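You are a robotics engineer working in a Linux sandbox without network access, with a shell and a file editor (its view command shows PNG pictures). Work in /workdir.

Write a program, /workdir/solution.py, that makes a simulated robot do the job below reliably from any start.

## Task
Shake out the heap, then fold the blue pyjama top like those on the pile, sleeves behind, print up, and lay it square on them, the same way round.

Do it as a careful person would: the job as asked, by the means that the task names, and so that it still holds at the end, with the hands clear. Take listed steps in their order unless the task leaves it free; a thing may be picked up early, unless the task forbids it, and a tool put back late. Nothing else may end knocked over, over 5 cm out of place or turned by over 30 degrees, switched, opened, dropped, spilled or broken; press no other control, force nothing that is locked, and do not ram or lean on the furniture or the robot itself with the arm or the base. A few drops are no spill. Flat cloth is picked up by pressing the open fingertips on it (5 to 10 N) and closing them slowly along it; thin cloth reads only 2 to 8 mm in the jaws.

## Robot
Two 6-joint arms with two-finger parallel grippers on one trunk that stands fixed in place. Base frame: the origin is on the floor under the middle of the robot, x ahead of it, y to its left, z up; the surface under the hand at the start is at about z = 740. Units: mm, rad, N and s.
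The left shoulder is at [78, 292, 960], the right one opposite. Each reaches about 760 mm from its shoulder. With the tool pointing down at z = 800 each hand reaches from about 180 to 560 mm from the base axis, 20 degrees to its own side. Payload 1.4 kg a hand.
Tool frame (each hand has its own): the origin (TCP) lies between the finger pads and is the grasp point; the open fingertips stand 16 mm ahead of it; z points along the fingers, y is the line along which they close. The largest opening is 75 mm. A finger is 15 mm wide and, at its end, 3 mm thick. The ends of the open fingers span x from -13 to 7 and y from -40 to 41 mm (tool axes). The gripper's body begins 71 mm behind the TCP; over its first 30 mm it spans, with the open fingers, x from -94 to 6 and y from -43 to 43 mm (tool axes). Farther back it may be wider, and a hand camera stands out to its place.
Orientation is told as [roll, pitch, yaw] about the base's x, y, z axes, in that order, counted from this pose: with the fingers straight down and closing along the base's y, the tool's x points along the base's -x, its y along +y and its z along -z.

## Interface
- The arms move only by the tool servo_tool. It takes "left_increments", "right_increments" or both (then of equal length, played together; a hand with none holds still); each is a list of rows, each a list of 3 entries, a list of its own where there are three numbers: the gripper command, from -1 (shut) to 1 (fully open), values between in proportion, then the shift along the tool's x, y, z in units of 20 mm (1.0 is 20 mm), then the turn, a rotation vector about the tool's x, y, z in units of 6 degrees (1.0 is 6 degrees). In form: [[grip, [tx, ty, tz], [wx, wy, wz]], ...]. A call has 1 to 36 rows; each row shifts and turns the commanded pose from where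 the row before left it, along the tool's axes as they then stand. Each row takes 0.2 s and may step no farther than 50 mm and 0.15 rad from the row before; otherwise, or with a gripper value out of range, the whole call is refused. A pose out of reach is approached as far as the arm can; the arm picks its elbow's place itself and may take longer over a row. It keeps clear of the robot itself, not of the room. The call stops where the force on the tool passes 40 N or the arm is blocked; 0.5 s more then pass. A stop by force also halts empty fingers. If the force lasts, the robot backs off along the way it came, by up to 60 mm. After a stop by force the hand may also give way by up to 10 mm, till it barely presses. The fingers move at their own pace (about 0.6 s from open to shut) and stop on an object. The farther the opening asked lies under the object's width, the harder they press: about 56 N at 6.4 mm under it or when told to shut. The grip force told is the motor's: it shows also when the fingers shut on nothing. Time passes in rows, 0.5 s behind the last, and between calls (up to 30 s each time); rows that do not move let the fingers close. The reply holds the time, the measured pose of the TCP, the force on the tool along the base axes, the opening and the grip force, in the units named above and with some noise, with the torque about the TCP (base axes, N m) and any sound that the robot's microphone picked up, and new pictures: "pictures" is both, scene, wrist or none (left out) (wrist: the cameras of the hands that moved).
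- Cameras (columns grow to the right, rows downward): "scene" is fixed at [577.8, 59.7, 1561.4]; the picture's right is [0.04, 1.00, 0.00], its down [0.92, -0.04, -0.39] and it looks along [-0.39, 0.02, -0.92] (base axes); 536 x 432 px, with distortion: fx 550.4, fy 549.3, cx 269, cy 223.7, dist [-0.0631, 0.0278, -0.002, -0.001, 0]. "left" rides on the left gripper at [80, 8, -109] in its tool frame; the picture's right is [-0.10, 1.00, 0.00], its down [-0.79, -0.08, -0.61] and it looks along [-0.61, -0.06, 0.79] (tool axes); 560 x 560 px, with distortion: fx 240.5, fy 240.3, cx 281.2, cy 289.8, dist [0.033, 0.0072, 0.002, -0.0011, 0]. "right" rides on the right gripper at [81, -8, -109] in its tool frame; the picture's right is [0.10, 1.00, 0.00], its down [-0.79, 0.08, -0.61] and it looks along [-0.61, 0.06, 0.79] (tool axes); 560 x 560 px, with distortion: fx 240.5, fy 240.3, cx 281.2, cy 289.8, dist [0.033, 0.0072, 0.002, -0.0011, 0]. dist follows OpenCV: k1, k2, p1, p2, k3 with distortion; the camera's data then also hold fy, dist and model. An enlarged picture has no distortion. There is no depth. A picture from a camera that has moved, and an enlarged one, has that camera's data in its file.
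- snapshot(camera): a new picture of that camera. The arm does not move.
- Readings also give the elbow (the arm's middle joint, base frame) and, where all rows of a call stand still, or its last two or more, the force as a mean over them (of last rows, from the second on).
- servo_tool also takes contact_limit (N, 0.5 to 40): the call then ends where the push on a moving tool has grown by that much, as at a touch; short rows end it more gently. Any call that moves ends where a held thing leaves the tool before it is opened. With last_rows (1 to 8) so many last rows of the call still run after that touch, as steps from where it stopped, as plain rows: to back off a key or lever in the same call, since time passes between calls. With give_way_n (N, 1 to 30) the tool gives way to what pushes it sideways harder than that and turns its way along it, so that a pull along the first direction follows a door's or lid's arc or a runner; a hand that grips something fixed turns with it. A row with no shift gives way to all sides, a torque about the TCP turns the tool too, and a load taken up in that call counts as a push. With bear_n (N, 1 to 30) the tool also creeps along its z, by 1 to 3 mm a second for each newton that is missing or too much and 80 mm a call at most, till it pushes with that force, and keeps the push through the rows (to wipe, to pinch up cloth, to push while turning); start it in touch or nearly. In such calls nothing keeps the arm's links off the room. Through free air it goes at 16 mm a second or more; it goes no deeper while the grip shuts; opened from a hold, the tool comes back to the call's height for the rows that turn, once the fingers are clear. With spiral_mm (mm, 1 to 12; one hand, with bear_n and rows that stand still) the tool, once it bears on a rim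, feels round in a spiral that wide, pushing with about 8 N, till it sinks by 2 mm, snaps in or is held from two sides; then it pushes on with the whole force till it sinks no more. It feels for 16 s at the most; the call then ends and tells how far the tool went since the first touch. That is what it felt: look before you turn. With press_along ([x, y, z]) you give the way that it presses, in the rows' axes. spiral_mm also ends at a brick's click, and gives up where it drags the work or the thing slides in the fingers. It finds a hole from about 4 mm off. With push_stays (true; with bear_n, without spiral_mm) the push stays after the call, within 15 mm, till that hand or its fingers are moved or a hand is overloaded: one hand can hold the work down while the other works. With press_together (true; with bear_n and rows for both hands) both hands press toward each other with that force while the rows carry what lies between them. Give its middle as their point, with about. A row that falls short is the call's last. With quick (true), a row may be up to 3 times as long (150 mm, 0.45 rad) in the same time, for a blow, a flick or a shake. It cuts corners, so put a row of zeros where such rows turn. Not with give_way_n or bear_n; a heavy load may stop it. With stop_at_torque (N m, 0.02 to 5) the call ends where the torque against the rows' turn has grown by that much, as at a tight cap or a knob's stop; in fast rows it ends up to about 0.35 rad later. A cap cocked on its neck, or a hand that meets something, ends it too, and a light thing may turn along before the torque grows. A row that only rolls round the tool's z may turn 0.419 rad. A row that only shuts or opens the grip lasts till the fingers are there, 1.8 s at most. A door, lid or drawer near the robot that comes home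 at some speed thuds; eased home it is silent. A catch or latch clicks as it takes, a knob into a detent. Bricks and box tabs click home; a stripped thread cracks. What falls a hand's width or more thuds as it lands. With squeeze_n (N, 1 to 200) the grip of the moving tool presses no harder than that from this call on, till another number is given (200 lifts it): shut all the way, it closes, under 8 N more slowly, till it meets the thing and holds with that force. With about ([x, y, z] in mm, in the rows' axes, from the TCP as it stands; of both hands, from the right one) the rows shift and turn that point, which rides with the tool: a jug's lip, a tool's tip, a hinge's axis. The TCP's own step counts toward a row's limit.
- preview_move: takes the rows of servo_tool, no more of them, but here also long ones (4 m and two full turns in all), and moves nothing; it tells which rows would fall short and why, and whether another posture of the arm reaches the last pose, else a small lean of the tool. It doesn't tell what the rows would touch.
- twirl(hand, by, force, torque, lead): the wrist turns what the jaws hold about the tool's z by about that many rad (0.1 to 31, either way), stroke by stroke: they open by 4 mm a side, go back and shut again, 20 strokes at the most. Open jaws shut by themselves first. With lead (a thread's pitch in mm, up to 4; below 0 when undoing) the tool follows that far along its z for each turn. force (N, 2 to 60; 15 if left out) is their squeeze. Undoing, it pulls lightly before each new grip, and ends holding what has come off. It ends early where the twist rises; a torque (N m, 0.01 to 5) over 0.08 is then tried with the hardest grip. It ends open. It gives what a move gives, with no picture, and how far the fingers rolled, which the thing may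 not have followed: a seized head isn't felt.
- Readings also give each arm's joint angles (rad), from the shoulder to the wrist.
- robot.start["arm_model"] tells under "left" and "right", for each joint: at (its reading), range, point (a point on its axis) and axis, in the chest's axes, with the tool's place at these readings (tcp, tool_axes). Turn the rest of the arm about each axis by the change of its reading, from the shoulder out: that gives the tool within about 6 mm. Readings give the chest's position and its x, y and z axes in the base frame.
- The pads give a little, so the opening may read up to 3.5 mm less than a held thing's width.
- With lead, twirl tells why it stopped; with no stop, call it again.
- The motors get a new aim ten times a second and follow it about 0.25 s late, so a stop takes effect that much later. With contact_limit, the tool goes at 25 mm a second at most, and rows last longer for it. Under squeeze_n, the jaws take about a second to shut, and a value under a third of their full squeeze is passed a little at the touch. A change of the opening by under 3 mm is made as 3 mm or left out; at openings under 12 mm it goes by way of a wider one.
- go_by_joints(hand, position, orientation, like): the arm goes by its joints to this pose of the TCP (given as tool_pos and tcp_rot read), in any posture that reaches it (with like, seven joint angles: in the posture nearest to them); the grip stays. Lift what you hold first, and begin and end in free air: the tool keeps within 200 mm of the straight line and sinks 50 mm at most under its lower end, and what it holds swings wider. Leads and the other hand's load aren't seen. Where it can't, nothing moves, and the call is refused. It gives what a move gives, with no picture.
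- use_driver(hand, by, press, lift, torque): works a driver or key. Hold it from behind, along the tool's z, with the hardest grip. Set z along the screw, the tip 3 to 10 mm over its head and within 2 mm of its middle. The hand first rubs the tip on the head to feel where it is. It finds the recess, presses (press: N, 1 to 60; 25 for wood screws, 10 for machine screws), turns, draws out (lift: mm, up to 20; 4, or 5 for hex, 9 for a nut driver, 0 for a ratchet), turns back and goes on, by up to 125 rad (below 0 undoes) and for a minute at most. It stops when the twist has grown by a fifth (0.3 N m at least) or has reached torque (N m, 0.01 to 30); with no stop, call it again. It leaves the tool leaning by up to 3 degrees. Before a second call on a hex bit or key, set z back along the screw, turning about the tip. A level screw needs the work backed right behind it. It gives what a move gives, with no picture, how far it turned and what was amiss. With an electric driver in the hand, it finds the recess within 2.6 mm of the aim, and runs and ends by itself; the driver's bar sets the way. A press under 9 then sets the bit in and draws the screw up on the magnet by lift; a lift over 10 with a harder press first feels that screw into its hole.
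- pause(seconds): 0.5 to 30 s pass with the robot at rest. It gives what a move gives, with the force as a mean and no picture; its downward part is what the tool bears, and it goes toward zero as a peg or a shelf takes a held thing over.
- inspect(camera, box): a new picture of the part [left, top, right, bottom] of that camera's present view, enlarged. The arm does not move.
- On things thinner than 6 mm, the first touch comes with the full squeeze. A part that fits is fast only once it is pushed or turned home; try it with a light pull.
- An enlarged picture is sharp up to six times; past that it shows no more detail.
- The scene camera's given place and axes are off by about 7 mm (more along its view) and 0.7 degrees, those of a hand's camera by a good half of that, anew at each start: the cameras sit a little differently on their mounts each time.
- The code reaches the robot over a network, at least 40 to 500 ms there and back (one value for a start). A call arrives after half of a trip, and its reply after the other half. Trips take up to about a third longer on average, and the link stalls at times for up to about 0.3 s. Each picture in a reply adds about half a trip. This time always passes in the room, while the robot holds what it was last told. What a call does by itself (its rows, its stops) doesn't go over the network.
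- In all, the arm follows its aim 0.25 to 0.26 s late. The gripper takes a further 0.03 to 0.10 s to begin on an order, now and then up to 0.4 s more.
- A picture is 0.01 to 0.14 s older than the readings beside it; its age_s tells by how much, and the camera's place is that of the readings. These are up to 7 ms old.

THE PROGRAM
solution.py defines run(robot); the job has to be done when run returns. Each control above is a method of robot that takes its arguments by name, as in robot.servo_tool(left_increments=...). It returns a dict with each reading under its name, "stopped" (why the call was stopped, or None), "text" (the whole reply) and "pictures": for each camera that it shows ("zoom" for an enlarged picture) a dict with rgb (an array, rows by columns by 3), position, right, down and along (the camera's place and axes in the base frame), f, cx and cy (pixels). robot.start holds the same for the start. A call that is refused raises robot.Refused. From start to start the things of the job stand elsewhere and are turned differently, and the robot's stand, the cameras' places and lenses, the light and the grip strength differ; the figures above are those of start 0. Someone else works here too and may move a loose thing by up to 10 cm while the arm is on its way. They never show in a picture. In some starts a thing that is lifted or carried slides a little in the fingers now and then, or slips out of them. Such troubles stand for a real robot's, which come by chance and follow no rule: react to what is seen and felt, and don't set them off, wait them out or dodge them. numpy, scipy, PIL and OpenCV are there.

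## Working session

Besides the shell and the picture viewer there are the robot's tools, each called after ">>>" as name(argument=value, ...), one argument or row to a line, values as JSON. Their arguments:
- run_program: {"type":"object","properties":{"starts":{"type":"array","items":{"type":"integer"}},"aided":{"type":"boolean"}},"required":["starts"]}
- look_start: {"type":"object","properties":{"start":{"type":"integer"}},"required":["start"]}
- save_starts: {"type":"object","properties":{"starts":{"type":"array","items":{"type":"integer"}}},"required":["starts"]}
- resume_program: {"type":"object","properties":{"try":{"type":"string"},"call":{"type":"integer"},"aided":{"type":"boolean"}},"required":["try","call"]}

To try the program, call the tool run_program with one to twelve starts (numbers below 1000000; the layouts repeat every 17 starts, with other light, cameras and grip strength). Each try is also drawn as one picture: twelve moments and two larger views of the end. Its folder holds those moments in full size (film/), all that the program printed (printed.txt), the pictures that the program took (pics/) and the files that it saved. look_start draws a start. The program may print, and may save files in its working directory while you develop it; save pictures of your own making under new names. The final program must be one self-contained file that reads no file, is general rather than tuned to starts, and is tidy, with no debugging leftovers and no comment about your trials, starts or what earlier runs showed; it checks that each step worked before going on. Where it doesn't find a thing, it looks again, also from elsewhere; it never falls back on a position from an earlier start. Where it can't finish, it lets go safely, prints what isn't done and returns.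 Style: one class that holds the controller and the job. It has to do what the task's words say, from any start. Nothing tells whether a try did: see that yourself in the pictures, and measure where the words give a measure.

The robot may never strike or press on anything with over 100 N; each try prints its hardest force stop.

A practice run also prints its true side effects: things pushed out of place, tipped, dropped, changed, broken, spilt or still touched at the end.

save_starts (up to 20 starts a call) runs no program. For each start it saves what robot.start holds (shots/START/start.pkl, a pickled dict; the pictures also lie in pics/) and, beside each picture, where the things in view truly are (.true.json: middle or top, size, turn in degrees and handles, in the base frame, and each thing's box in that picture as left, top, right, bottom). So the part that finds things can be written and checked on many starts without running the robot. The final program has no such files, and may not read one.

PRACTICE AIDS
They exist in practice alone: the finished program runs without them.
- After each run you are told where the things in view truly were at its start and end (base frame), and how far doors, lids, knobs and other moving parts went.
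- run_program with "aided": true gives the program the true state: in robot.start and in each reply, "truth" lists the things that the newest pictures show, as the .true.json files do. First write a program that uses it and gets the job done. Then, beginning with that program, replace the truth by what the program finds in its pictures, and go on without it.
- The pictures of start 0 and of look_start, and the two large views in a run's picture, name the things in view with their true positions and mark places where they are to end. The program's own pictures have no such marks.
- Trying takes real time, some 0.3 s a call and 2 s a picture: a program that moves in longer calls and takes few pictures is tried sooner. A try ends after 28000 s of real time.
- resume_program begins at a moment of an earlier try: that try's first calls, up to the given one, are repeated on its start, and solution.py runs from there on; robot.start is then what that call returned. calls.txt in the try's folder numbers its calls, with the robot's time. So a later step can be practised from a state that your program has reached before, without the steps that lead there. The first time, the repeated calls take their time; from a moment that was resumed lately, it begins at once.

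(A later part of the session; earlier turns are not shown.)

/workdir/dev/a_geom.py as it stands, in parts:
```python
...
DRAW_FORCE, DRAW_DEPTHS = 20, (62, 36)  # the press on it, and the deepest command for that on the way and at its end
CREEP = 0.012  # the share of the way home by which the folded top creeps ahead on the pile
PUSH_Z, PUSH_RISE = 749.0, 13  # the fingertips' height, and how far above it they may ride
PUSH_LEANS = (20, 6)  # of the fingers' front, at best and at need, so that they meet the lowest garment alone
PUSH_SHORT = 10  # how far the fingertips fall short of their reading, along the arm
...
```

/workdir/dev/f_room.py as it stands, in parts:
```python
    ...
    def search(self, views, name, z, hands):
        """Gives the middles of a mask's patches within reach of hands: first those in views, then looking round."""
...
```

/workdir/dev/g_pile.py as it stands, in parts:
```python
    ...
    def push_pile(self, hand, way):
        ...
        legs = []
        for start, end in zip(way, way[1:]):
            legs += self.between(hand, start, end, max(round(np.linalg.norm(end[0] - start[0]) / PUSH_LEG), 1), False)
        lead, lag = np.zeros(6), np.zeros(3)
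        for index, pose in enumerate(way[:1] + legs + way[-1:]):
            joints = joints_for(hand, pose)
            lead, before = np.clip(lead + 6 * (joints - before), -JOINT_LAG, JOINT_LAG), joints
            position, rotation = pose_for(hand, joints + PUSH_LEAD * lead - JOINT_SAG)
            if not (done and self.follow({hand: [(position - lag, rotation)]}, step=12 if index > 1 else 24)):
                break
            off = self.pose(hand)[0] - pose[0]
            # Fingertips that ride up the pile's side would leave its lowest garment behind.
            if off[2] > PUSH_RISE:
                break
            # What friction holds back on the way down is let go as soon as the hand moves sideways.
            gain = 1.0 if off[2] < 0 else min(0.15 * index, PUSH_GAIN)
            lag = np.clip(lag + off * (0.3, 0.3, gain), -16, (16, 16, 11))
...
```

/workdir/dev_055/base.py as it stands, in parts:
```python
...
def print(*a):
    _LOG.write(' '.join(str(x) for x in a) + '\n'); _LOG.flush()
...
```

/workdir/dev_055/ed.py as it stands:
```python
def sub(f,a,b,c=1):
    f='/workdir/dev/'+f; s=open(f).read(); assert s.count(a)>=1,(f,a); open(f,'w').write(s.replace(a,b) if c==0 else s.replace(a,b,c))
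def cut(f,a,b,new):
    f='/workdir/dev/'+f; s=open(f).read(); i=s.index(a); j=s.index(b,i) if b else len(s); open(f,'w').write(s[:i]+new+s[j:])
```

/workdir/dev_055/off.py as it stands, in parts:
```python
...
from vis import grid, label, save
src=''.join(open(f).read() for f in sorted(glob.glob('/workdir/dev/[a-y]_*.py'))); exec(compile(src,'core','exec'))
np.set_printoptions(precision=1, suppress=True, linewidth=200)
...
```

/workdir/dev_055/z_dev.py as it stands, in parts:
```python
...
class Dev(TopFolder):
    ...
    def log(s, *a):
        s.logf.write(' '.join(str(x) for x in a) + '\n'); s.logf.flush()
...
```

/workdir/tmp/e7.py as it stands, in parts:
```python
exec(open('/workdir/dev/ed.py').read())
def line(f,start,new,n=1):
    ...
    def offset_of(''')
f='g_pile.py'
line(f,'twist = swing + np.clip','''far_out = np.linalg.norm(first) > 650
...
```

```bash
cd /workdir && export OMP_NUM_THREADS=1; for d in runs/056_start*; do echo "== $d"; grep -E "^LEAN|^PILE|^score|^SCORE|stopped" $d/log.txt | awk '/^SCORE/{p=1} p' | python3 -c "
import sys,re
num=lambda t:[float(x) for x in re.findall(r'-?\d+\.?\d*',t)]
for l in sys.stdin:
    if l.startswith('LEAN'):
        a,b=l.split('read'); r,z=b.split('tipz'); r=num(r); z=num(z); print(a[5:].strip(),'read %d..%d'%(min(r),max(r)),'z',' '.join('%d'%v for v in z))
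    elif l.startswith('PILE'): print('      ',l[5:].strip(),end=' ')
    elif l.lower().startswith('score'): print('neck',l.split('neck')[1].split('own')[0])
    else: print('STOP',l[-70:].strip())
"; done | cut -c1-150
```

```text
== runs/056_start130
neck  [103.  14.] top 825.0 
       right true [ 478. -198.] -42.0 seen [10.4  0.2] -3 green [-5.5  3.1] -2.0 neck  [103.  14.] top 825.0 
right r 414 ang 59 len 60 plan [20, 20] read 19..21 z 13 10 8 12 14 15 15 15
       right true [ 498. -171.] -21.0 seen [ 6.7 -3.7] -3 green [-6.1  1.9] -7.0 neck  [102.  18.] top 824.0 
left r 578 ang -60 len 124 plan [21, 22] read 20..24 z 13 11 7 6 8 7 9 13 17 19 20 20
       right true [ 462. -275.] -14.0 seen [ 3.4 -8.5] 0 green [-4.1  4.1] -8.0 neck  [100.  14.] top 824.0 
right r 460 ang -118 len 159 plan [12, 20] read 6..20 z 14 15 14 14 15 16 15 15 16 15 15 15 15 15 15 15
       right true [ 413. -425.] -9.0 seen [-0.8 -9.1] -3 green [-1.9  5.8] -8.0 neck  [100.   1.] top 824.0 
right r 334 ang -81 len 157 plan [19, 20] read 19..22 z 12 9 8 9 11 12 13 13 13 13 12 12 13 13 14 13
       right true [ 432. -572.] 16.0 seen [ -1.  -13.8] -2 green [ 2.6 12.8] -7.0 neck  [100.  -3.] top 823.0 
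right r 370 ang -39 len 40 plan [20, 20] read 20..21 z 11 10 13 14 14 14
       right true [ 457. -615.] 24.0 seen [ -4.7 -12.8] -2 green [0.9 9.4] -7.0 neck  [100.  -3.] top 823.0 
== runs/056_start230
neck  [99. 16.] top 817.0 
       right true [563. -69.] -24.0 seen [-15.6  -3.8] 0 green [-9.2 13.4] -4.0 neck  [99. 16.] top 817.0 
right r 532 ang 62 len 60 plan [20, 20] read 19..20 z 11 5 6 16 16 12 13 11
       right true [563. -28.] -4.0 seen [-23.5   3.8] -2 green [-10.6  -6.8] -14.0 neck  [97. 16.] top 818.0 
left r 485 ang -49 len 160 plan [20, 20] read 20..23 z 11 10 12 15 16 17 17 18 18 19 19 20 21 21 22 22
       right true [ 600. -142.] 27.0 seen [-19.3   6.8] 1 green [-9.8  0.5] -14.0 neck  [97. 14.] top 818.0 
right r 477 ang -78 len 88 plan [19, 20] read 19..20 z 14 7 5 7 10 9 9 12 13 12
       right true [ 643. -189.] 55.0 seen [-15.9   6.4] 1 green [-6.8 -6. ] -14.0 neck  [97. 14.] top 818.0 
right r 492 ang -50 len 40 plan [20, 20] read 19..21 z 9 9 12 14 14 14
       right true [ 680. -206.] 56.0 seen [-15.4  -0.5] 1 green [-7.2 -3.6] -15.0 neck  [96. 11.] top 818.0 
right r 551 ang -52 len 60 plan [20, 21] read 19..22 z 13 11 12 13 12 12 12 13
       right true [ 729. -247.] 46.0 seen [-18.1  -7.2] -4 green [-7.8 -0.6] -13.0 neck  [98. -3.] top 816.0 
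right r 547 ang -52 len 30 plan [20, 20] read 19..22 z 12 11 13 17 17 17
       right true [ 768. -261.] 56.0 seen [-16.3  -7.6] -3 green [-6.4  4.1] -12.0 neck  [98. -5.] top 814.0 
== runs/056_start236
neck  [90. 18.] top 822.0 
       right true [ 498. -224.] -58.0 seen [-17.2 -19.2] 0 green [-4.5  0.4] -2.0 neck  [90. 18.] top 822.0 
right r 470 ang 132 len 124 plan [5, 14] read -3..12 z 13 11 7 6 14 12 9 5 11 14 9 9
       right true [ 441. -111.] -49.0 seen [-21.8 -18.1] 2 green [-3.   2.6] -2.0 neck  [85. 19.] top 822.0 
left r 475 ang -84 len 157 plan [19, 20] read 18..21 z 11 11 4 5 13 15 16 16 15 14 14 13 12 12 11 11
       right true [ 429. -236.] -3.0 seen [-35.3 -13.6] 6 green [1.  0.1] -1.0 neck  [85. 15.] top 821.0 
right r 356 ang -117 len 162 plan [20, 20] read 18..21 z 11 9 5 9 10 8 8 8 12 13 14 14 14 14
       right true [ 464. -394.] 2.0 seen [-33.3 -14.1] 4 green [3.1 2.9] -2.0 neck  [87. 13.] top 820.0 
right r 399 ang -91 len 160 plan [19, 19] read 19..19 z 7 5 9 9 9 9 10 9 9 8 9 10 10 8 8 8
       right true [ 440. -560.] -9.0 seen [-32.4 -19.4] 2 green [ 2.8 -4.6] -2.0 neck  [86.  8.] top 820.0 
right r 403 ang -72 len 39 plan [20, 20] read 19..20 z 11 5 9 8 7 9
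       right true [ 434. -610.] -9.0 seen [-32.1 -20. ] 2 green [ 2.8 -4.6] -3.0 neck  [85.  6.] top 820.0 
right r 464 ang -69 len 29 plan [20, 20] read 19..19 z 13 8 6 7 9 9
       right true [ 424. -642.] -22.0 seen [-25.9 -23. ] 2 green [-0.6  4.1] -3.0 neck  [86.  6.] top 820.0 
== runs/056_start256
== runs/056_start301
neck  [106.   9.] top 819.0 
       right true [ 470. -264.] -57.0 seen [-1.9  1.6] -3 green [-5.8 -3.4] -2.0 neck  [106.   9.] top 819.0 
right r 321 ang -69 len 89 plan [20, 20] read 19..23 z 9 6 10 12 13 13 14 14 14 13
       right true [ 524. -311.] -42.0 seen [-2.   2.7] -2 green [-8.5 -1. ] -3.0 neck  [110.  12.] top 818.0 
right r 474 ang 69 len 40 plan [20, 20] read 19..20 z 11 4 7 10 16 16
       right true [ 537. -287.] -30.0 seen [-0.3  0.8] -1 green [-11.6  -7.9] -9.0 neck  [109.  12.] top 818.0 
right r 507 ang 78 len 39 plan [19, 19] read 18..32 z 11 7 6 5 12 12
       right true [ 540. -264.] -23.0 seen [-3.   0.7] -1 green [-12.6  -8.6] -10.0 neck  [109.  16.] top 818.0 
right r 517 ang 87 len 87 plan [18, 18] read 17..18 z 13 12 11 6 6 7 6 8 15 15
       right true [ 523. -189.] -8.0 seen [-4.1  5.3] 1 green [-10.9 -15.7] -13.0 neck  [107.  25.] top 818.0 
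right r 461 ang -118 len 57 plan [12, 19] read 6..18 z 12 11 12 9 8 11 13 13
       right true [ 525. -210.] 7.0 seen [-6.7  8.3] 2 green [-10.5 -19.9] -13.0 neck  [106.  24.] top 818.0 
right r 515 ang -112 len 157 plan [8, 17] read 3..17 z 12 11 10 6 8 8 9 11 10 9 10 9 7 10 11 11
       right true [ 512. -348.] -4.0 seen [-12.    2.6] -1 green [-9.5 -7.7] -12.0 neck  [104.  14.] top 818.0 
right r 458 ang -106 len 160 plan [16, 20] read 14..19 z 12 11 10 4 10 8 10 10 10 9 9 9 9 13 13 13
       right true [ 504. -497.] -2.0 seen [-7.1 -2.4] 0 green [-7.7 -8.3] -11.0 neck  [105.   5.] top 818.0 
right r 501 ang -86 len 39 plan [19, 18] read 17..19 z 11 11 11 6 6 6
       right true [ 494. -519.] -14.0 seen [-8.4 -3.2] -1 green [-8.   3.2] -8.0 neck  [104.   2.] top 818.0 
right r 430 ang -89 len 40 plan [19, 19] read 19..19 z 11 3 11 13 15 15
       right true [ 496. -556.] -10.0 seen [-3.6 -0.8] -5 green [-6.3  0.9] -8.0 neck  [104.   1.] top 818.0 
== runs/056_start302
neck  [102.   2.] top 824.0 
       right true [ 484. -227.] -46.0 seen [-2.8 11.7] -4 green [-5.7  2.7] -3.0 neck  [102.   2.] top 824.0 
right r 411 ang 60 len 90 plan [20, 20] read 19..21 z 10 6 9 11 13 14 15 15 15 15
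       right true [ 511. -174.] -16.0 seen [-0.6  9.2] -3 green [-2.6 -1.8] -7.0 neck  [100.  10.] top 823.0 
left r 585 ang -58 len 124 plan [21, 21] read 21..24 z 12 10 9 9 12 14 17 17 18 19 20 20
       right true [ 493. -281.] 3.0 seen [-3.6  8.2] 2 green [-0.1 -2. ] -9.0 neck  [97.  9.] top 821.0 
right r 488 ang -107 len 159 plan [2, 6] read -2..5 z 12 9 9 7 8 9 9 9 9 9 8 9 9 9 10 9
       right true [ 457. -426.] 0.0 seen [-7.2  3.2] 1 green [ 0. -3.] -10.0 neck  [94.  1.] top 821.0 
right r 379 ang -75 len 158 plan [19, 20] read 19..22 z 11 8 7 10 12 13 14 15 15 15 15 15 15 15 15 15
       right true [ 469. -579.] 12.0 seen [0.6 2. ] -2 green [4.2 5.2] -10.0 neck  [94. -2.] top 821.0 
right r 375 ang -43 len 60 plan [20, 20] read 20..23 z 9 9 11 13 15 15 16 16
       right true [ 506. -630.] 21.0 seen [-1.  -2.4] -2 green [5.5 8.6] -10.0 neck  [95. -3.] top 821.0 
== runs/056_start303
neck  [102.  -2.] top 821.0 
       right true [ 476. -276.] -61.0 seen [-13.5  -2.2] -6 green [-4.5  0.2] -3.0 neck  [102.  -2.] top 821.0 
right r 475 ang 116 len 122 plan [11, 20] read 5..20 z 14 14 14 10 5 10 13 14 13 12 12 12
       right true [ 416. -164.] -72.0 seen [-15.1  -1.2] -5 green [4.4 7. ] -3.0 neck  [94. -1.] top 819.0 
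right r 457 ang -115 len 159 plan [13, 20] read 9..20 z 14 13 9 10 11 13 15 14 14 14 14 14 14 14 14 14
       right true [ 427. -304.] -66.0 seen [-3. -8.] -8 green [-6.1  6. ] -3.0 neck  [110.  -8.] top 820.0 
right r 348 ang -82 len 157 plan [19, 20] read 18..20 z 12 8 11 9 9 8 9 9 9 9 9 9 9 9 8 8
       right true [ 490. -439.] -53.0 seen [-5.4 -8.8] -8 green [-8.6  5.2] -3.0 neck  [113.  -9.] top 820.0 
right r 455 ang 77 len 89 plan [19, 20] read 19..21 z 13 7 8 10 14 15 15 15 14 14
       right true [ 516. -403.] -27.0 seen [-10.8  -0.9] -8 green [-7.6  6.2] -6.0 neck  [113.  -2.] top 820.0 
right r 458 ang -116 len 124 plan [13, 20] read 9..20 z 14 13 14 8 9 8 11 11 13 13 14 14
       right true [ 510. -497.] -3.0 seen [-13.   -2.2] -7 green [-3.9 -2.2] -5.0 neck  [113.  -3.] top 820.0 
right r 499 ang -95 len 159 plan [17, 19] read 14..19 z 14 12 10 7 8 6 14 9 8 9 10 10 9 9 12 11
       right true [ 441. -636.] -24.0 seen [-9.8 -9.8] -8 green [-7.8  5.3] -6.0 neck  [112. -14.] top 820.0 
right r 385 ang 13 len 40 plan [20, 20] read 21..22 z 12 12 13 15 16 16
       right true [ 483. -663.] -22.0 seen [-9.3 -9.4] -8 green [-9.3  7. ] -5.0 neck  [116. -15.] top 820.0 
== runs/056_start304
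neck  [89.  9.] top 818.0 
       right true [ 505. -239.] -58.0 seen [-19.  -14.7] 1 green [-4.5  0.4] -2.0 neck  [89.  9.] top 818.0 
right r 446 ang 124 len 57 plan [12, 20] read 6..19 z 15 13 10 12 8 6 7 8
       right true [ 497. -196.] -69.0 seen [-14.6 -14.6] 2 green [2.4 3.4] -2.0 neck  [86.  9.] top 817.0 
right r 479 ang 119 len 90 plan [9, 13] read 3..12 z 14 14 11 5 6 14 14 12 12 7
       right true [ 455. -115.] -53.0 seen [-23.  -14.2] 2 green [-3.  1.] -2.0 neck  [83. 10.] top 816.0 
left r 494 ang -89 len 159 plan [18, 20] read 17..25 z 11 12 14 16 16 17 18 19 19 20 21 22
       right true [ 443. -228.] -17.0 seen [-35.9  -7.5] 3 green [-0.9  2.9] -2.0 neck  [82.  8.] top 815.0 
STOP the measured one'] | r [ 412 -119  770] e[-2 11 -6] F[ 8  7 -1] g0.0
right r 393 ang -127 len 162 plan [20, 20] read 12..19 z 13 11 5
       right true [ 443. -228.] -17.0 seen [-18.8 -24.9] 25 green [-0.9  2.9] -2.0 neck  [82.  8.] top 815.0 
right r 386 ang -114 len 162 plan [20, 20] read 16..20 z 11 12 6 8 9 9 8 9 8 10 9 9 10 10
       right true [ 423. -383.] -28.0 seen [-34.4 -13.7] 2 green [-2.4  6.7] -2.0 neck  [83.  7.] top 815.0 
right r 325 ang -110 len 162 plan [20, 20] read 19..20 z 9 5 10 10 10 10 9 9 9 9 9 8 10 11 13 12
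       right true [ 434. -510.] 14.0 seen [-38.   -2.6] 6 green [5.1 8. ] -2.0 neck  [83.  2.] top 815.0 
right r 383 ang -71 len 124 plan [20, 20] read 19..21 z 11 5 10 9 12 14 14 14 14 14 14 14
       right true [ 424. -595.] -24.0 seen [-37.1 -21.4] 3 green [-0.5  8.5] -2.0 neck  [79. -5.] top 814.0 
right r 374 ang -76 len 59 plan [19, 20] read 19..19 z 11 6 9 9 9 9 8 8
       right true [ 419. -651.] -3.0 seen [-41.3 -15.5] 4 green [3.  0.2] -3.0 neck  [79. -8.] top 814.0 
== runs/056_start305
neck  [93. 12.] top 816.0 
       right true [ 434. -315.] -62.0 seen [-4.3 -1.8] 0 green [-22.6  -8.4] -2.0 neck  [93. 12.] top 816.0 
right r 438 ang -149 len 158 plan [8, 20] read -4..19 z 10 9 7 9 3 11 12 13 14 14 15 15 15 15 15
       right true [ 373. -414.] -36.0 seen [ -9.8 -11.5] 2 green [-22.1   4.9] -5.0 neck  [97.  1.] top 816.0 
right r 352 ang -127 len 162 plan [20, 20] read 14..21 z 6 11 6 10 13 15 15 15 15 15 15 15 15 16 16 16
       right true [ 306. -550.] -50.0 seen [-12.  -23.6] 0 green [-23.4   0.1] -5.0 neck  [101. -15.] top 816.0 
right r 420 ang -111 len 91 plan [20, 20] read 13..19 z 9 7 9 4 8 11 13 15 15 14
       right true [ 220. -571.] -71.0 seen [ -5.8 -24.7] -1 green [-27.7   8.5] -6.0 neck  [100. -21.] top 815.0 
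right r 316 ang -115 len 41 plan [20, 20] read 19..20 z 8 4 9 10 9 9
       right true [ 173. -595.] -62.0 seen [ -7.7 -22.1] 1 green [-25.8   6.9] -5.0 neck  [100. -20.] top 815.0 
right r 329 ang -96 len 40 plan [19, 20] read 19..19 z 7 6 8 10 11 10
       right true [ 125. -610.] -62.0 seen [-11.7 -22. ] 2 green [-25.4   5.6] -5.0 neck  [101. -22.] top 815.0 
STOP now the measured one'] | r [ 201 -543  766] e[ 6  7 -4] F[2 0 0] g0.0
right r 281 ang -83 len 39 plan [19, 18] read 19..20 z 8 8
       right true [ 125. -610.] -62.0 seen [-10.9 -24.7] 1 green [-25.4   5.6] -5.0 neck  [101. -22.] top 815.0 
right r 344 ang -89 len 40 plan [19, 19] read 19..19 z 10 7 8 8 9 9
       right true [  78. -614.] -68.0 seen [-10.9 -22. ] 1 green [-27.1   7.7] -6.0 neck  [100. -23.] top 815.0 
right r 248 ang -79 len 38 plan [19, 20] read 18..20 z 11 9 7 9 9 9
       right true [  42. -633.] -52.0 seen [-14.8 -18.8] 1 green [-23.4  -0.7] -5.0 neck  [100. -22.] top 815.0 
right r 420 ang -142 len 58 plan [13, 20] read 2..17 z 10 11 10 12 9 9 8 8
       right true [   7. -595.] -39.0 seen [-12.  -14.6] 2 green [-6.7  3.6] -10.0 neck  [ 98. -24.] top 815.0 
== runs/056_start90
neck  [88.  7.] top 815.0 
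       right true [ 465. -258.] -65.0 seen [-14.1   8.4] 0 green [-3.1  0.4] -2.0 neck  [88.  7.] top 815.0 
right r 465 ang 129 len 124 plan [7, 16] read -1..14 z 15 12 8 8 8 11 11 12 12 13 13 13
       right true [ 413. -146.] -49.0 seen [-15.8   7.9] 1 green [1.3 1.5] -3.0 neck  [81.  9.] top 815.0 
left r 487 ang -82 len 158 plan [20, 20] read 16..20 z 13 8 9 10 6 7 8 8 8 9 10 9 8 11 17 17
       right true [ 365. -261.] -14.0 seen [-17.7   3.3] 1 green [2.9 0.7] -3.0 neck  [79.  5.] top 817.0 
right r 316 ang -126 len 162 plan [20, 20] read 16..21 z 9 9 5 10 12 13 13 12 11 11 10 9 9 8 7 7
       right true [ 397. -415.] -2.0 seen [-12.5   2.9] 1 green [5.  1.2] -2.0 neck  [80.  6.] top 816.0 
right r 348 ang -92 len 160 plan [19, 19] read 19..20 z 10 5 10 10 10 9 9 10 9 9 9 8 9 9
       right true [ 390. -579.] 1.0 seen [-10.5   3.5] 1 green [5.1 2.9] -2.0 neck  [80.  2.] top 815.0 
right r 406 ang -67 len 59 plan [20, 20] read 19..21 z 11 4 10 12 14 14 14 14
       right true [ 374. -634.] -12.0 seen [-12.4  -0.4] 1 green [4.7 2. ] -1.0 neck  [76. -8.] top 815.0 
right r 416 ang -66 len 39 plan [20, 20] read 19..21 z 11 5 10 13 15 15
       right true [ 360. -678.] -14.0 seen [-13.4   3.3] 0 green [5.1 4.4] -1.0 neck  [ 77. -10.] top 815.0 
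```

```bash
cd /workdir && export OMP_NUM_THREADS=1 && python3 dev/st.py 056 90,130,230,236,301,302,303,304,305 'end,push:-1' 1.5 6
```

```text
(no output)
```

View /workdir/tmp/a.png

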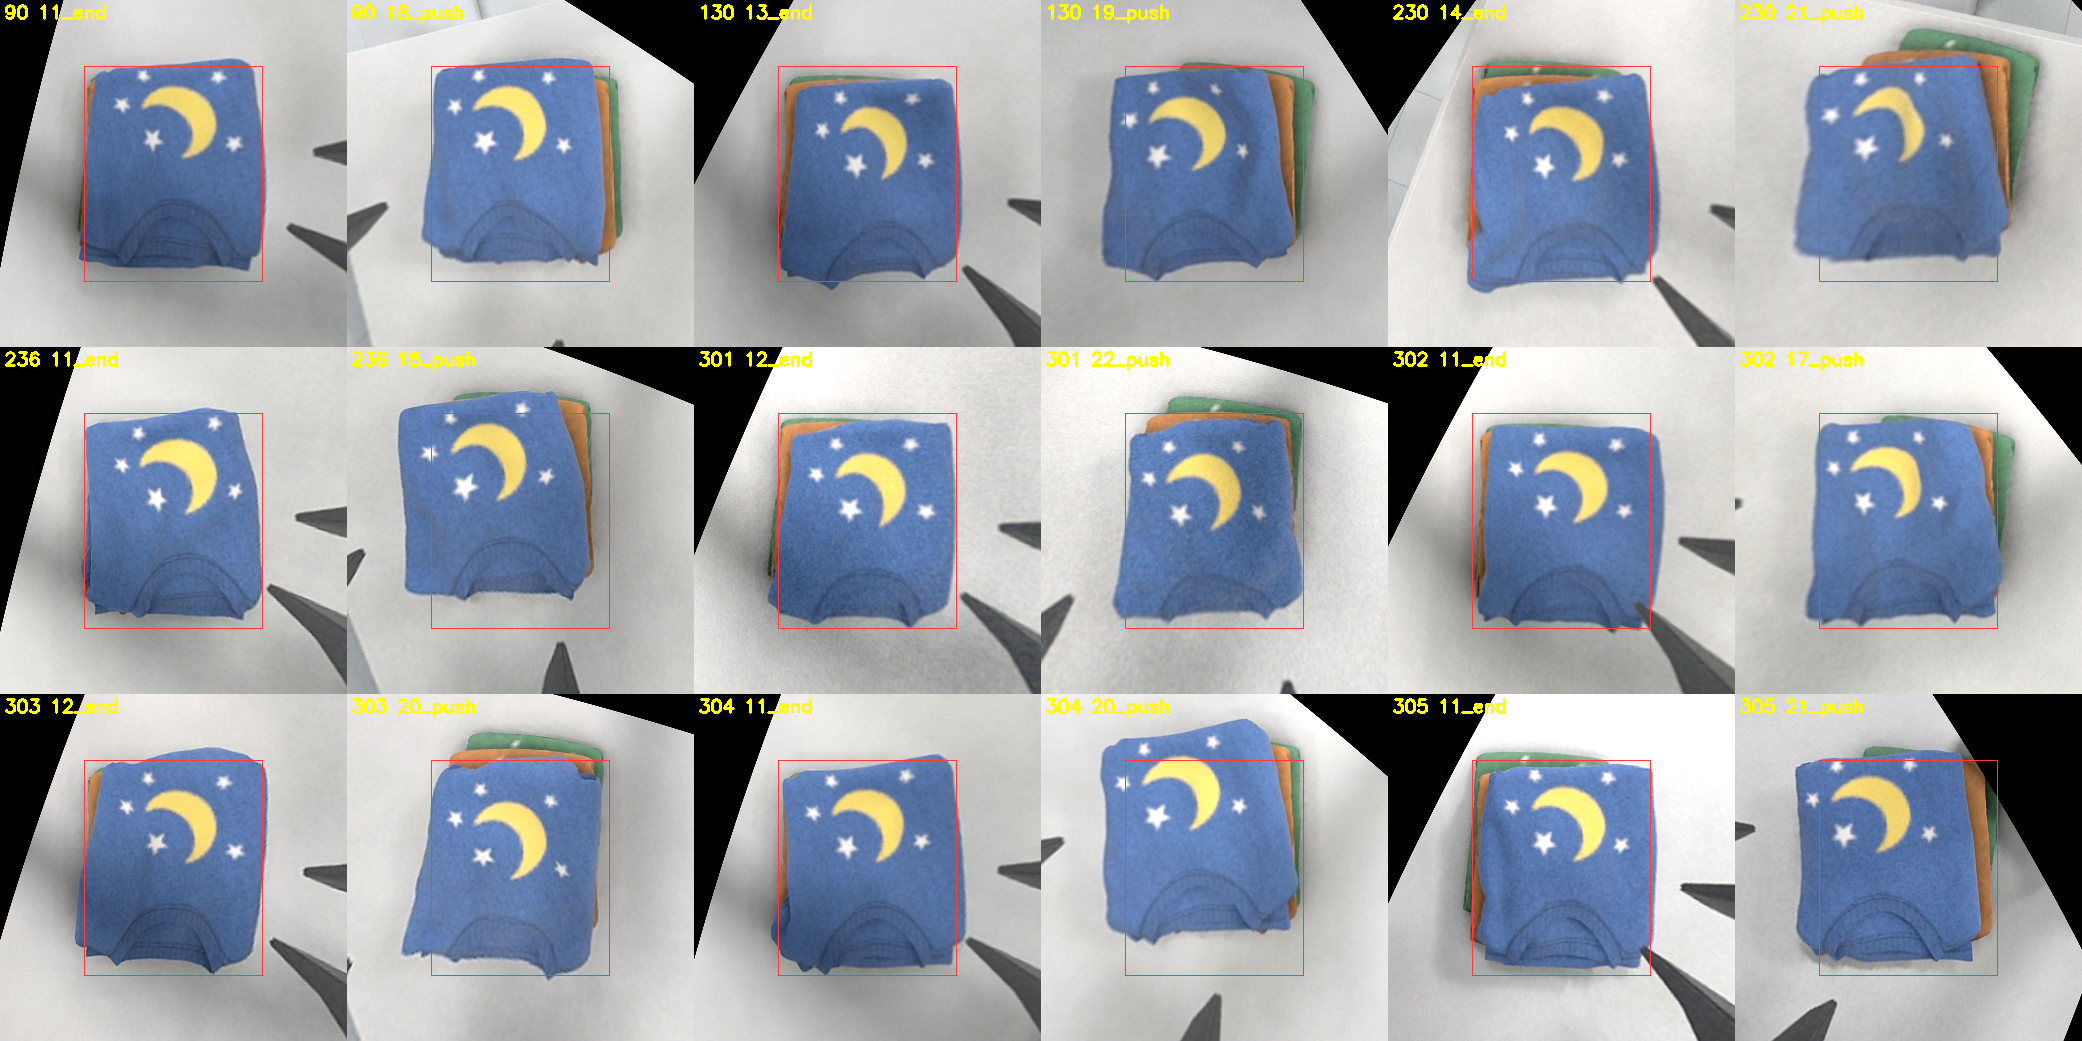

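```bash
cd /workdir && export OMP_NUM_THREADS=1 && cat > tmp/cmp.py <<'P'
import re,glob,sys,numpy as np
np.set_printoptions(precision=1,suppress=True,linewidth=200)
num=lambda t:[float(x) for x in re.findall(r'-?\d+\.?\d*',t)]
U=lambda a:np.array([np.cos(np.radians(a)),np.sin(np.radians(a))])
for pat in sys.argv[1:]:
    D=[];E=[]
    for d in sorted(glob.glob(f'runs/{pat}_start*')):
        L=open(d+'/log.txt').read().split('\n'); on=False; S=[]
        for l in L:
            if l.startswith('SCORE'): on=True
            if not on: continue
            if l.startswith('PILE'):
                t=num(l.split('true')[1].split('seen')[0]); g=num(l.split('green')[1]); S.append(dict(p=np.array(t),g=np.array(g)))
            elif l.startswith('score') and S:
                S[-1]['c']=np.array(num(l.split('corners')[1].split('neck')[0])).reshape(4,2); S[-1]['n']=np.array(num(l.split('neck')[1].split('top')[0]))
        S=[s for s in S if 'c' in s]
        if len(S)<2: continue
        mv=np.zeros(2)
        for a,b in zip(S,S[1:]):
            dp=b['p']-a['p']; dp[2]=(dp[2]+180)%360-180; h=a['p'][2]+dp[2]/2; m=np.array([dp[:2]@U(h),dp[:2]@U(h+90)]); mv+=m
            dg=b['g']-a['g']; dg[2]=(dg[2]+180)%360-180
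            D.append(np.r_[m,dp[2],dg,b['c'].mean(0)-a['c'].mean(0),b['n']-a['n']])
        c0,c1=S[0]['c'],S[-1]['c']; g=S[-1]['g'].copy(); g[2]=(g[2]+180)%360-180
        ext=lambda c:np.r_[c.min(0),c.max(0)][[0,2,1,3]]-[-114.5,114.5,-94.5,94.5]
        E.append(np.r_[mv,c1.mean(0)-c0.mean(0),g,ext(c1)])
        if len(sys.argv)==2 or pat==sys.argv[-1]: print(d[5:],int(d.split('start')[1])%17,'moved',mv.round(),'mid',c0.mean(0),c1.mean(0),'edges',ext(c0),ext(c1),'green',S[0]['g'],g)
    D=np.array(D);E=np.array(E)
    print(pat,len(D),'pushes; green d rms',np.sqrt((D[:,3:6]**2).mean(0)),'slope green s,t,twist per 100',[round(100*np.polyfit(D[:,i],D[:,3+i],1)[0],1) for i in range(3)],
      'blue per 100',[round(100*np.polyfit(D[:,i],D[:,6+i],1)[0],1) for i in range(2)],'drift',[round(np.polyfit(D[:,i],D[:,6+i],1)[1],1) for i in range(2)],'neck',[round(100*np.polyfit(D[:,i],D[:,8+i],1)[0],1) for i in range(2)])
    print('   end green mean',E[:,4:7].mean(0),'rms',np.sqrt((E[:,4:7]**2).mean(0)),'edges mean',E[:,7:].mean(0),'sd',E[:,7:].std(0),'worst',np.sort(np.abs(E[:,7:]).max(1))[::-1][:8])
P
python3 tmp/cmp.py '05[0-2]' '05[34]' 056; python3 tmp/cmp.py '05[34]' | cut -c1-200
```

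```text
05[0-2] 266 pushes; green d rms [3.9 5.6 1.5] slope green s,t,twist per 100 [np.float64(-2.8), np.float64(-2.4), np.float64(-3.2)] blue per 100 [np.float64(2.4), np.float64(2.8)] drift [np.float64(-0.3), np.float64(0.6)] neck [np.float64(2.4), np.float64(2.8)]
   end green mean [ 1.3  5.2 -5.3] rms [4.5 7.2 6.1] edges mean [-3.3 -8.3  3.1 -7.7] sd [ 9.6 10.9 12.9 12.7] worst [55.5 33.5 28.5 28.5 26.5 25.5 24.5 23.5]
05[34] 167 pushes; green d rms [5.4 5.3 1.5] slope green s,t,twist per 100 [np.float64(-3.4), np.float64(-2.0), np.float64(-3.7)] blue per 100 [np.float64(2.2), np.float64(2.0)] drift [np.float64(-0.3), np.float64(0.2)] neck [np.float64(2.1), np.float64(1.8)]
   end green mean [-2.2  6.  -4.4] rms [11.5  8.4  5.2] edges mean [  0.2 -10.4   6.8  -2.5] sd [8.6 8.1 6.7 6.3] worst [26.5 25.5 19.5 19.5 17.5 16.5 16.5 15.5]
056_start130 11 moved [   1. -430.] mid [0. 5.] [ -2.2 -13. ] edges [ 6.5 -4.5  9.5  4.5] [ 3.5 -4.5 -7.5 -9.5] green [-5.5  3.1 -2. ] [ 0.9  9.4 -7. ]
056_start230 9 moved [  25. -286.] mid [2.8 0.5] [  2.  -20.8] edges [-2.5  2.5  1.5  8.5] [ -4.5   0.5 -18.5 -10.5] green [-9.2 13.4 -4. ] [ -6.4   4.1 -12. ]
056_start236 15 moved [ -57. -505.] mid [-3.5 -8.2] [ -7.2 -22.2] edges [ -3.5  -9.5   1.5 -15.5] [ -9.5 -14.5 -14.5 -28.5] green [-4.5  0.4 -2. ] [-0.6  4.1 -3. ]
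056_start301 12 moved [  11. -240.] mid [-1.5  7.5] [-0.2 -6.5] edges [  4.5 -10.5  11.5  11.5] [ 1.5 -8.5  0.5 -7.5] green [-5.8 -3.4 -2. ] [-6.3  0.9 -8. ]
056_start302 13 moved [ -33. -406.] mid [0.8 5. ] [-5.8 -7.2] edges [ 6.5 -2.5  8.5 -2.5] [  1.5 -13.5  -2.5  -3.5] green [-5.7  2.7 -3. ] [  5.5   8.6 -10. ]
056_start303 14 moved [ 186. -272.] mid [-6.  6.] [ 7.2 -4.2] edges [  6.5 -16.5   4.5  -1.5] [ 20.5  -4.5  -7.5 -10.5] green [-4.5  0.2 -3. ] [-9.3  7.  -5. ]
056_start304 15 moved [  -5. -502.] mid [-8.5  0.8] [-14. -14.] edges [ -4.5 -14.5   4.5   7.5] [-18.5 -14.5 -15.5 -10.5] green [-4.5  0.4 -2. ] [ 3.   0.2 -3. ]
056_start305 16 moved [ -21. -527.] mid [-0.5 11.8] [  4.  -25.2] edges [ 1.5 -7.5 19.5  6.5] [  5.5  -2.5 -20.5 -27.5] green [-22.6  -8.4  -2. ] [ -6.7   3.6 -10. ]
056_start90 5 moved [ -70. -520.] mid [-4.  -0.5] [-16.2 -18. ] edges [ 0.5 -9.5 -0.5 -4.5] [-11.5 -22.5 -15.5 -23.5] green [-3.1  0.4 -2. ] [ 5.1  4.4 -1. ]
056 61 pushes; green d rms [3.8 5.6 2.1] slope green s,t,twist per 100 [np.float64(-2.8), np.float64(-2.4), np.float64(-2.9)] blue per 100 [np.float64(5.4), np.float64(5.8)] drift [np.float64(-0.2), np.float64(0.9)] neck [np.float64(5.3), np.float64(5.0)]
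   end green mean [-1.6  4.7 -6.6] rms [5.6 5.6 7.5] edges mean [ -1.3  -9.4 -11.3 -14.6] sd [10.7  7.   6.9  8.7] worst [28.5 27.5 23.5 20.5 18.5 18.5 13.5  9.5]
053_start121 2 moved [ 229. -406.] mid [-2.2 13.5] [4.8 7. ] edges [  9.5 -10.5  13.5   6.5] [19.5 -5.5 10.5  1.5] green [-6.4  3.5 -3. ] [-1.8  7.9 -2. ]
053_start123 4 moved [ 226. -125.] mid [-15.   6.] [-6.   2.5] edges [ -6.5 -13.5   5.5   1.5] [ 4.5 -4.5  1.5 -0.5] green [ -6.1 -12.6  -1. ] [-12.5   1.   -1. ]
053_start126 7 moved [-365. -380.] mid [-2.5  9.8] [-10.8   5.8] edges [ 7.5 -1.5  8.5  4.5] [-0.5 -9.5  3.5  1.5] green [-1. -3. -2.] [-1.  1. -2.]
053_start130 11 moved [  -2. -485.] mid [2.8 7. ] [-2.2  1.5] edges [ 1.5 -2.5 -2.5 -0.5] [-7.5 -7.5  1.5 -4.5] green [-35.4 -13.9   1. ] [-10.1  10.1 -11. ]
053_start131 12 moved [  53. -248.] mid [0.8 8. ] [1.8 2. ] edges [ 5.5 -3.5 10.5  1.5] [ 5.5 -0.5  5.5 -3.5] green [-5.2 -2.6 -2. ] [ 0.4  2.2 -2. ]
053_start132 13 moved [ -75. -382.] mid [-3.2  7. ] [-7.5 -1.8] edges [  6.5 -10.5   9.5  -3.5] [ -3.5 -17.5   5.5 -10.5] green [-5.7  2.8 -2. ] [ 8.5  9.3 -9. ]
053_start133 14 moved [ 252. -265.] mid [-8.8  6. ] [-7.5  1.2] edges [  1.5 -14.5  12.5  -1.5] [  1.5 -15.5  10.5  -7.5] green [-4.1 -1.2 -3. ] [-2.9  4.2 -3. ]
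053_start134 15 moved [ -16. -405.] mid [-9.2  4.2] [-10.2  -4. ] edges [ -9.5 -18.5  10.5   5.5] [-12.5 -14.5  -0.5   0.5] green [-4.5  0.3 -2. ] [ 0.2  3.2 -4. ]
053_start137 1 moved [ 119. -705.] mid [-7.8 20. ] [-6.2 13.5] edges [ -6.5 -13.5  23.5  16.5] [  2.5 -10.5  12.5  13.5] green [-5.8  7.4 -2. ] [ 0.5 14.6 -5. ]
053_start151 15 moved [ 216. -249.] mid [-13.8  -2.5] [-15.5  -9.5] edges [ -6.5 -20.5   6.5  -4.5] [ -9.5 -25.5  -2.5  -7.5] green [-2.7  1.3 -3. ] [ 0.4  2.2 -3. ]
053_start162 9 moved [  42. -280.] mid [-6.2  2.5] [-8.5 -0.2] edges [-0.5 -4.5  3.5 -1.5] [ -6.5 -11.5   7.5  -0.5] green [-0.1  6.7 -3. ] [ 2. -1. -8.]
054_start221 0 moved [  18. -213.] mid [-1.   7.5] [-0.8  2.8] edges [ 7.5 -4.5 13.5 -2.5] [ 8.5 -5.5  9.5 -7.5] green [ -8.8 -10.9  -1. ] [-3.9 -2.3 -2. ]
054_start223 2 moved [ 253. -375.] mid [ 4. 12.] [9.2 8.8] edges [ 7.5 -1.5 20.5  9.5] [13.5  6.5 19.5  3.5] green [-5.9  5.5 -3. ] [ 0.1  8.2 -3. ]
054_start224 3 moved [ 169. -163.] mid [-2.2  1.5] [-2.  -0.5] edges [ 6.5 -5.5 16.5 -7.5] [  3.5  -3.5  15.5 -10.5] green [ -3.1 -16.2   0. ] [-4.3 -4.7 -3. ]
054_start226 5 moved [ 182. -372.] mid [-6.5  6.5] [-5.8  3. ] edges [ -1.5 -10.5  15.5  -3.5] [ -0.5 -10.5  13.5  -8.5] green [-2.3  2.2 -2. ] [ 5.   5.2 -4. ]
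054_start230 9 moved [  22. -269.] mid [-5.5  2. ] [-9.2 -4.2] edges [ -0.5  -9.5   8.5 -10.5] [ -3.5 -15.5   3.5 -10.5] green [-5.4  0.5 -3. ] [ 7.1  3.8 -8. ]
054_start231 10 moved [ -45. -345.] mid [0.8 8.5] [-1.5  7.5] edges [ 2.5 -3.5  9.5  7.5] [-4.5  0.5 14.5  6.5] green [-5.2  1.2 -3. ] [10.  16.9 -6. ]
054_start236 15 moved [ -46. -436.] mid [-5.8 -2.8] [-10.8 -12.5] edges [ -9.5 -12.5   4.5  -4.5] [-16.5 -14.5  -7.5  -8.5] green [-7.9 -3.3 -1. ] [-3.8 10.3 -7. ]
054_start237 16 moved [  -0. -449.] mid [-2.8 12.8] [-12.    5.5] edges [  8.5 -16.5  10.5   9.5] [  0.5 -26.5   1.5   3.5] green [-13.9  -2.8  -2. ] [ 6.5 15.  -1. ]
054_start256 1 moved [ 284. -644.] mid [-8. 12.] [-4.5 -2. ] edges [  7.5 -22.5  12.5   9.5] [ 10.5 -16.5  11.5  -1.5] green [-5.4  6.  -2. ] [-45.3  12.   -4. ]
05[34] 167 pushes; green d rms [5.4 5.3 1.5] slope green s,t,twist per 100 [np.float64(-3.4), np.float64(-2.0), np.float64(-3.7)] blue per 100 [np.float64(2.2), np.float64(2.0)] drift [np.float64(-0.3
   end green mean [-2.2  6.  -4.4] rms [11.5  8.4  5.2] edges mean [  0.2 -10.4   6.8  -2.5] sd [8.6 8.1 6.7 6.3] worst [26.5 25.5 19.5 19.5 17.5 16.5 16.5 15.5]
```

```bash
cd /workdir && export OMP_NUM_THREADS=1 && cat > tmp/lagz.py <<'P'
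import re,glob,sys,numpy as np
np.set_printoptions(precision=1,suppress=True,linewidth=200)
num=lambda t:[float(x) for x in re.findall(r'-?\d+\.?\d*',t)]
U=lambda a:np.array([np.cos(np.radians(a)),np.sin(np.radians(a))])
for pat in sys.argv[1:]:
    R=[]
    for d in sorted(glob.glob(f'runs/{pat}_start*')):
        L=open(d+'/log.txt').read().split('\n'); last=None; cur=None
        for l in L:
            if l.startswith('push to'): cur=dict(hand=l.split()[2],pts=[])
            elif cur is not None and l.startswith('t '):
                m=re.search(r'\| %s \[(.*?)\] e\[(.*?)\] F\[(.*?)\] g0.0'%cur['hand'][0],l)
                if m and num(m[1])[2]<800: cur['pts'].append(num(m[1])+num(m[2])+num(m[3]))
            elif l.startswith('PILE'):
                t=np.array(num(l.split('true')[1].split('seen')[0])); g=np.array(num(l.split('green')[1])); g[2]=(g[2]+180)%360-180
                if cur and len(cur['pts'])>4:
                    P=np.array(cur['pts']); A=P[:,:3]+P[:,3:6]; n=A[2,:2]-A[0,:2]; n/=np.linalg.norm(n)
                    M=np.array([U(last[0][2]),U(last[0][2]+90)]); nl=M@n; k=np.argmax(abs(nl)); nl=np.eye(2)[k]*np.sign(nl[k]); c=M@(A[2,:2]-last[0][:2])
                    at=lambda g:(g[:2]+np.radians(g[2])*np.array([-c[1],c[0]]))@nl
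                    b=np.array([60,300 if cur['hand']=='left' else -300]); r=A[2,:2]-b; ang=np.degrees(np.arctan2(r[0]*n[1]-r[1]*n[0],r@n))
                    R.append([at(last[1]),at(g),A[-3:,2].mean(),np.linalg.norm(A[-1,:2]-A[2,:2]),ang,np.linalg.norm(r),k*2+(nl[k]<0),c[1-k],P[-3:,8].mean()])
                cur=None; last=(t,g)
    R=np.array(R); print(pat,len(R))
    # at(): how far the green's face lies behind the orange's at the contact
    for lo,hi in ((0,761),(761,764),(764,766),(766,768),(768,770),(770,772),(772,800)):
        m=(R[:,2]>=lo)&(R[:,2]<hi)
        if m.any(): print('  z',lo,hi,m.sum(),'before %.1f after %.1f (sd %.1f) len %d Fz %.1f'%(R[m,0].mean(),R[m,1].mean(),R[m,1].std(),R[m,3].mean(),R[m,8].mean()))
    for lo,hi in ((-99,-10),(-10,-5),(-5,0),(0,5),(5,10),(10,99)):
        m=(R[:,0]>=lo)&(R[:,0]<hi)
        if m.any(): print('  before',lo,hi,m.sum(),'before %.1f after %.1f (sd %.1f) z %.1f'%(R[m,0].mean(),R[m,1].mean(),R[m,1].std(),R[m,2].mean()))
    for s in range(4):
      for lo,hi in ((-999,-30),(-30,30),(30,999)):
        m=(R[:,6]==s)&(R[:,7]>=lo)&(R[:,7]<hi)
        if m.any(): print('  toward',['+s','-s','+t','-t'][s],lo,hi,m.sum(),'before %.1f after %.1f (sd %.1f) z %.1f'%(R[m,0].mean(),R[m,1].mean(),R[m,1].std(),R[m,2].mean()))
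P
python3 tmp/lagz.py '05[0-4]' 056
```

```text
05[0-4] 442
  z 0 761 5 before -13.2 after -11.2 (sd 9.2) len 82 Fz -0.7
  z 761 764 50 before -3.0 after -5.2 (sd 6.8) len 66 Fz -0.9
  z 764 766 129 before -2.4 after -4.3 (sd 8.2) len 91 Fz -0.2
  z 766 768 130 before -2.6 after -5.4 (sd 8.3) len 106 Fz -0.2
  z 768 770 45 before -6.1 after -7.9 (sd 7.0) len 86 Fz 2.7
  z 770 772 37 before -1.0 after -5.1 (sd 6.9) len 89 Fz 3.6
  z 772 800 46 before -5.0 after -14.1 (sd 16.5) len 104 Fz 5.0
  before -99 -10 73 before -17.4 after -19.7 (sd 12.3) z 767.4
  before -10 -5 83 before -7.2 after -7.0 (sd 5.0) z 766.8
  before -5 0 129 before -2.2 after -4.8 (sd 6.4) z 767.2
  before 0 5 101 before 2.5 after -1.5 (sd 4.7) z 766.6
  before 5 10 41 before 6.6 after 0.2 (sd 6.1) z 767.4
  before 10 99 15 before 15.3 after 0.3 (sd 5.4) z 766.9
  toward +s -999 -30 25 before -6.6 after -8.7 (sd 5.5) z 767.5
  toward +s -30 30 19 before -0.8 after -2.2 (sd 10.6) z 766.6
  toward +s 30 999 29 before -0.1 after -3.2 (sd 14.9) z 767.7
  toward -s -999 -30 11 before 6.0 after -1.4 (sd 3.0) z 767.6
  toward -s -30 30 24 before 3.0 after -4.4 (sd 14.1) z 767.6
  toward -s 30 999 20 before 0.1 after -2.9 (sd 3.4) z 766.6
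  toward +t -999 -30 5 before 7.2 after -1.7 (sd 1.9) z 765.3
  toward +t -30 30 3 before 8.1 after 1.3 (sd 5.5) z 768.6
  toward +t 30 999 44 before -4.7 after -11.1 (sd 9.9) z 768.6
  toward -t -999 -30 110 before -7.6 after -10.2 (sd 9.8) z 767.2
  toward -t -30 30 107 before -3.6 after -5.3 (sd 5.9) z 766.2
  toward -t 30 999 45 before 0.1 after -1.3 (sd 6.3) z 766.4
056 59
  z 761 764 8 before 0.4 after -1.4 (sd 4.2) len 87 Fz -2.0
  z 764 766 8 before 0.6 after -0.8 (sd 10.2) len 95 Fz -0.8
  z 766 768 8 before -3.3 after -9.4 (sd 12.9) len 99 Fz -0.2
  z 768 770 13 before -3.2 after -5.7 (sd 7.4) len 88 Fz 2.4
  z 770 772 10 before -5.0 after -9.2 (sd 4.9) len 105 Fz 3.8
  z 772 800 12 before -3.5 after -7.0 (sd 6.5) len 135 Fz 4.6
  before -99 -10 12 before -15.4 after -15.1 (sd 8.9) z 768.7
  before -10 -5 12 before -6.7 after -7.9 (sd 4.6) z 769.4
  before -5 0 16 before -2.1 after -3.4 (sd 4.2) z 768.9
  before 0 5 7 before 2.8 after -2.2 (sd 3.4) z 769.1
  before 5 10 9 before 6.8 after -2.3 (sd 9.7) z 767.6
  before 10 99 3 before 21.8 after 7.3 (sd 3.9) z 764.4
  toward +s -999 -30 1 before -7.5 after -11.1 (sd 0.0) z 768.7
  toward +s -30 30 2 before -5.7 after -7.9 (sd 0.0) z 767.3
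  toward +s 30 999 1 before 7.0 after -3.5 (sd 0.0) z 772.7
  toward -s -999 -30 1 before 7.0 after 0.1 (sd 0.0) z 765.0
  toward -s -30 30 5 before 6.6 after 1.2 (sd 3.9) z 767.9
  toward +t 30 999 7 before -5.6 after -17.1 (sd 10.5) z 768.2
  toward -t -999 -30 21 before -8.1 after -8.4 (sd 6.8) z 769.5
  toward -t -30 30 15 before -0.2 after -1.9 (sd 6.0) z 768.8
  toward -t 30 999 6 before 5.5 after 0.9 (sd 4.9) z 766.0
```

```bash
cd /workdir && export OMP_NUM_THREADS=1 && python3 - <<'P'
exec(open('/workdir/dev/ed.py').read())
sub('g_pile.py','step=12 if index > 1 else 24','step=24')
import glob
F=[f[4:] for f in glob.glob('dev/[a-y]_*.py') if 'CREEP = 0.012' in open(f).read()][0]
sub(F,'CREEP = 0.012','CREEP = 0.024'); sub(F,'PUSH_LEANS = (20, 6)','PUSH_LEANS = (17, 6)')
P
ls runs/056_start256/*.pkl; grep -v "^t " runs/056_start256/log.txt | cut -c1-220; python3 dev/st.py 056 256 'cuffs,flap,flat,hem' 1.6 5
```

```text
runs/056_start256/01_pile.pkl
runs/056_start256/02_cuffs.pkl
runs/056_start256/03_flap.pkl
runs/056_start256/04_flat.pkl
runs/056_start256/05_hem.pkl
runs/056_start256/06_cuffs.pkl
runs/056_start256/07_cuffs.pkl
runs/056_start256/08_cuffs.pkl
runs/056_start256/09_flap.pkl
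runs/056_start256/10_cuffs.pkl
runs/056_start256/11_flap.pkl
runs/056_start256/track.pkl
256 {}
pile score 0.88 712
PILE right true [ -82. -829.] -17.0 seen [-9.  -4.9] 2 green [-4.4  0.7] -2.0
LAYOUT (array([ -92., -831.]), -15) (array([ 452., -250.]), 2) (array([ 500., -322.]), 17) (array([ 446., -114.]), -52) (array([ 420., -390.]), -79) [342, -268, 809, 972]
cuffs [[392.0, -215.0], [410.0, -451.0]]
shift left [14.  4.] [12.6 -1. ] 0.89
shift right [-3. -3.] [-2.4 -2.1] 0.99
hem [[622.0, 111.0], [582.0, -177.0]] 291
shift left [21.  3.] [19.   7.4] 0.91
shift right [ -2. -14.] [-2.6 -9.3] 0.95
TRUE neck [71. 35.] own [[435, -165], [446, 95], [145, 200], [125, -194]] top 774.0
FLAT -156 s 43.0 440.0 sides [-163.3  135.2]
shift left [-2. -3.] [7.  2.6] 0.97
shift right [  3. -11.] [-4. -9.] 0.98
missed ['left']
TRUE neck [17. 16.] own [[19, -166], [28, 82], [92, 140], [122, -170]] top 785.0
HALF L 210 skew -5.4 body 0.0
SETBACK the fold across the top is not straight
cuffs [[557.0, -28.0], [299.0, -190.0]]
shift right [ 2. -2.] [ 1.4 -2.1] 0.99
cuffs [[546.0, -24.0], [286.0, -204.0]]
shift right [6. 0.] [ 3.9 -0. ] 0.93
cuffs [[382.0, -1.0], [316.0, -243.0]]
shift left [1. 0.] [ 0.8 -0.1] 0.89
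shift right [-5. -1.] [-4.1 -0.3] 0.99
hem [[619.0, 170.0], [588.0, 9.0]] 164
SETBACK the hem does not lie free
cuffs [[309.0, -111.0], [333.0, -379.0]]
shift left [-6. -3.] [-5.  -1.7] 0.96
shift right [-9. -6.] [-7.7 -4.1] 0.99
hem [[573.0, 153.0], [557.0, 4.0]] 150
SETBACK the hem does not lie free
EXC Unfinished('the top does not come to lie neatly') [('run', 1644), ('work', 1637)]
```

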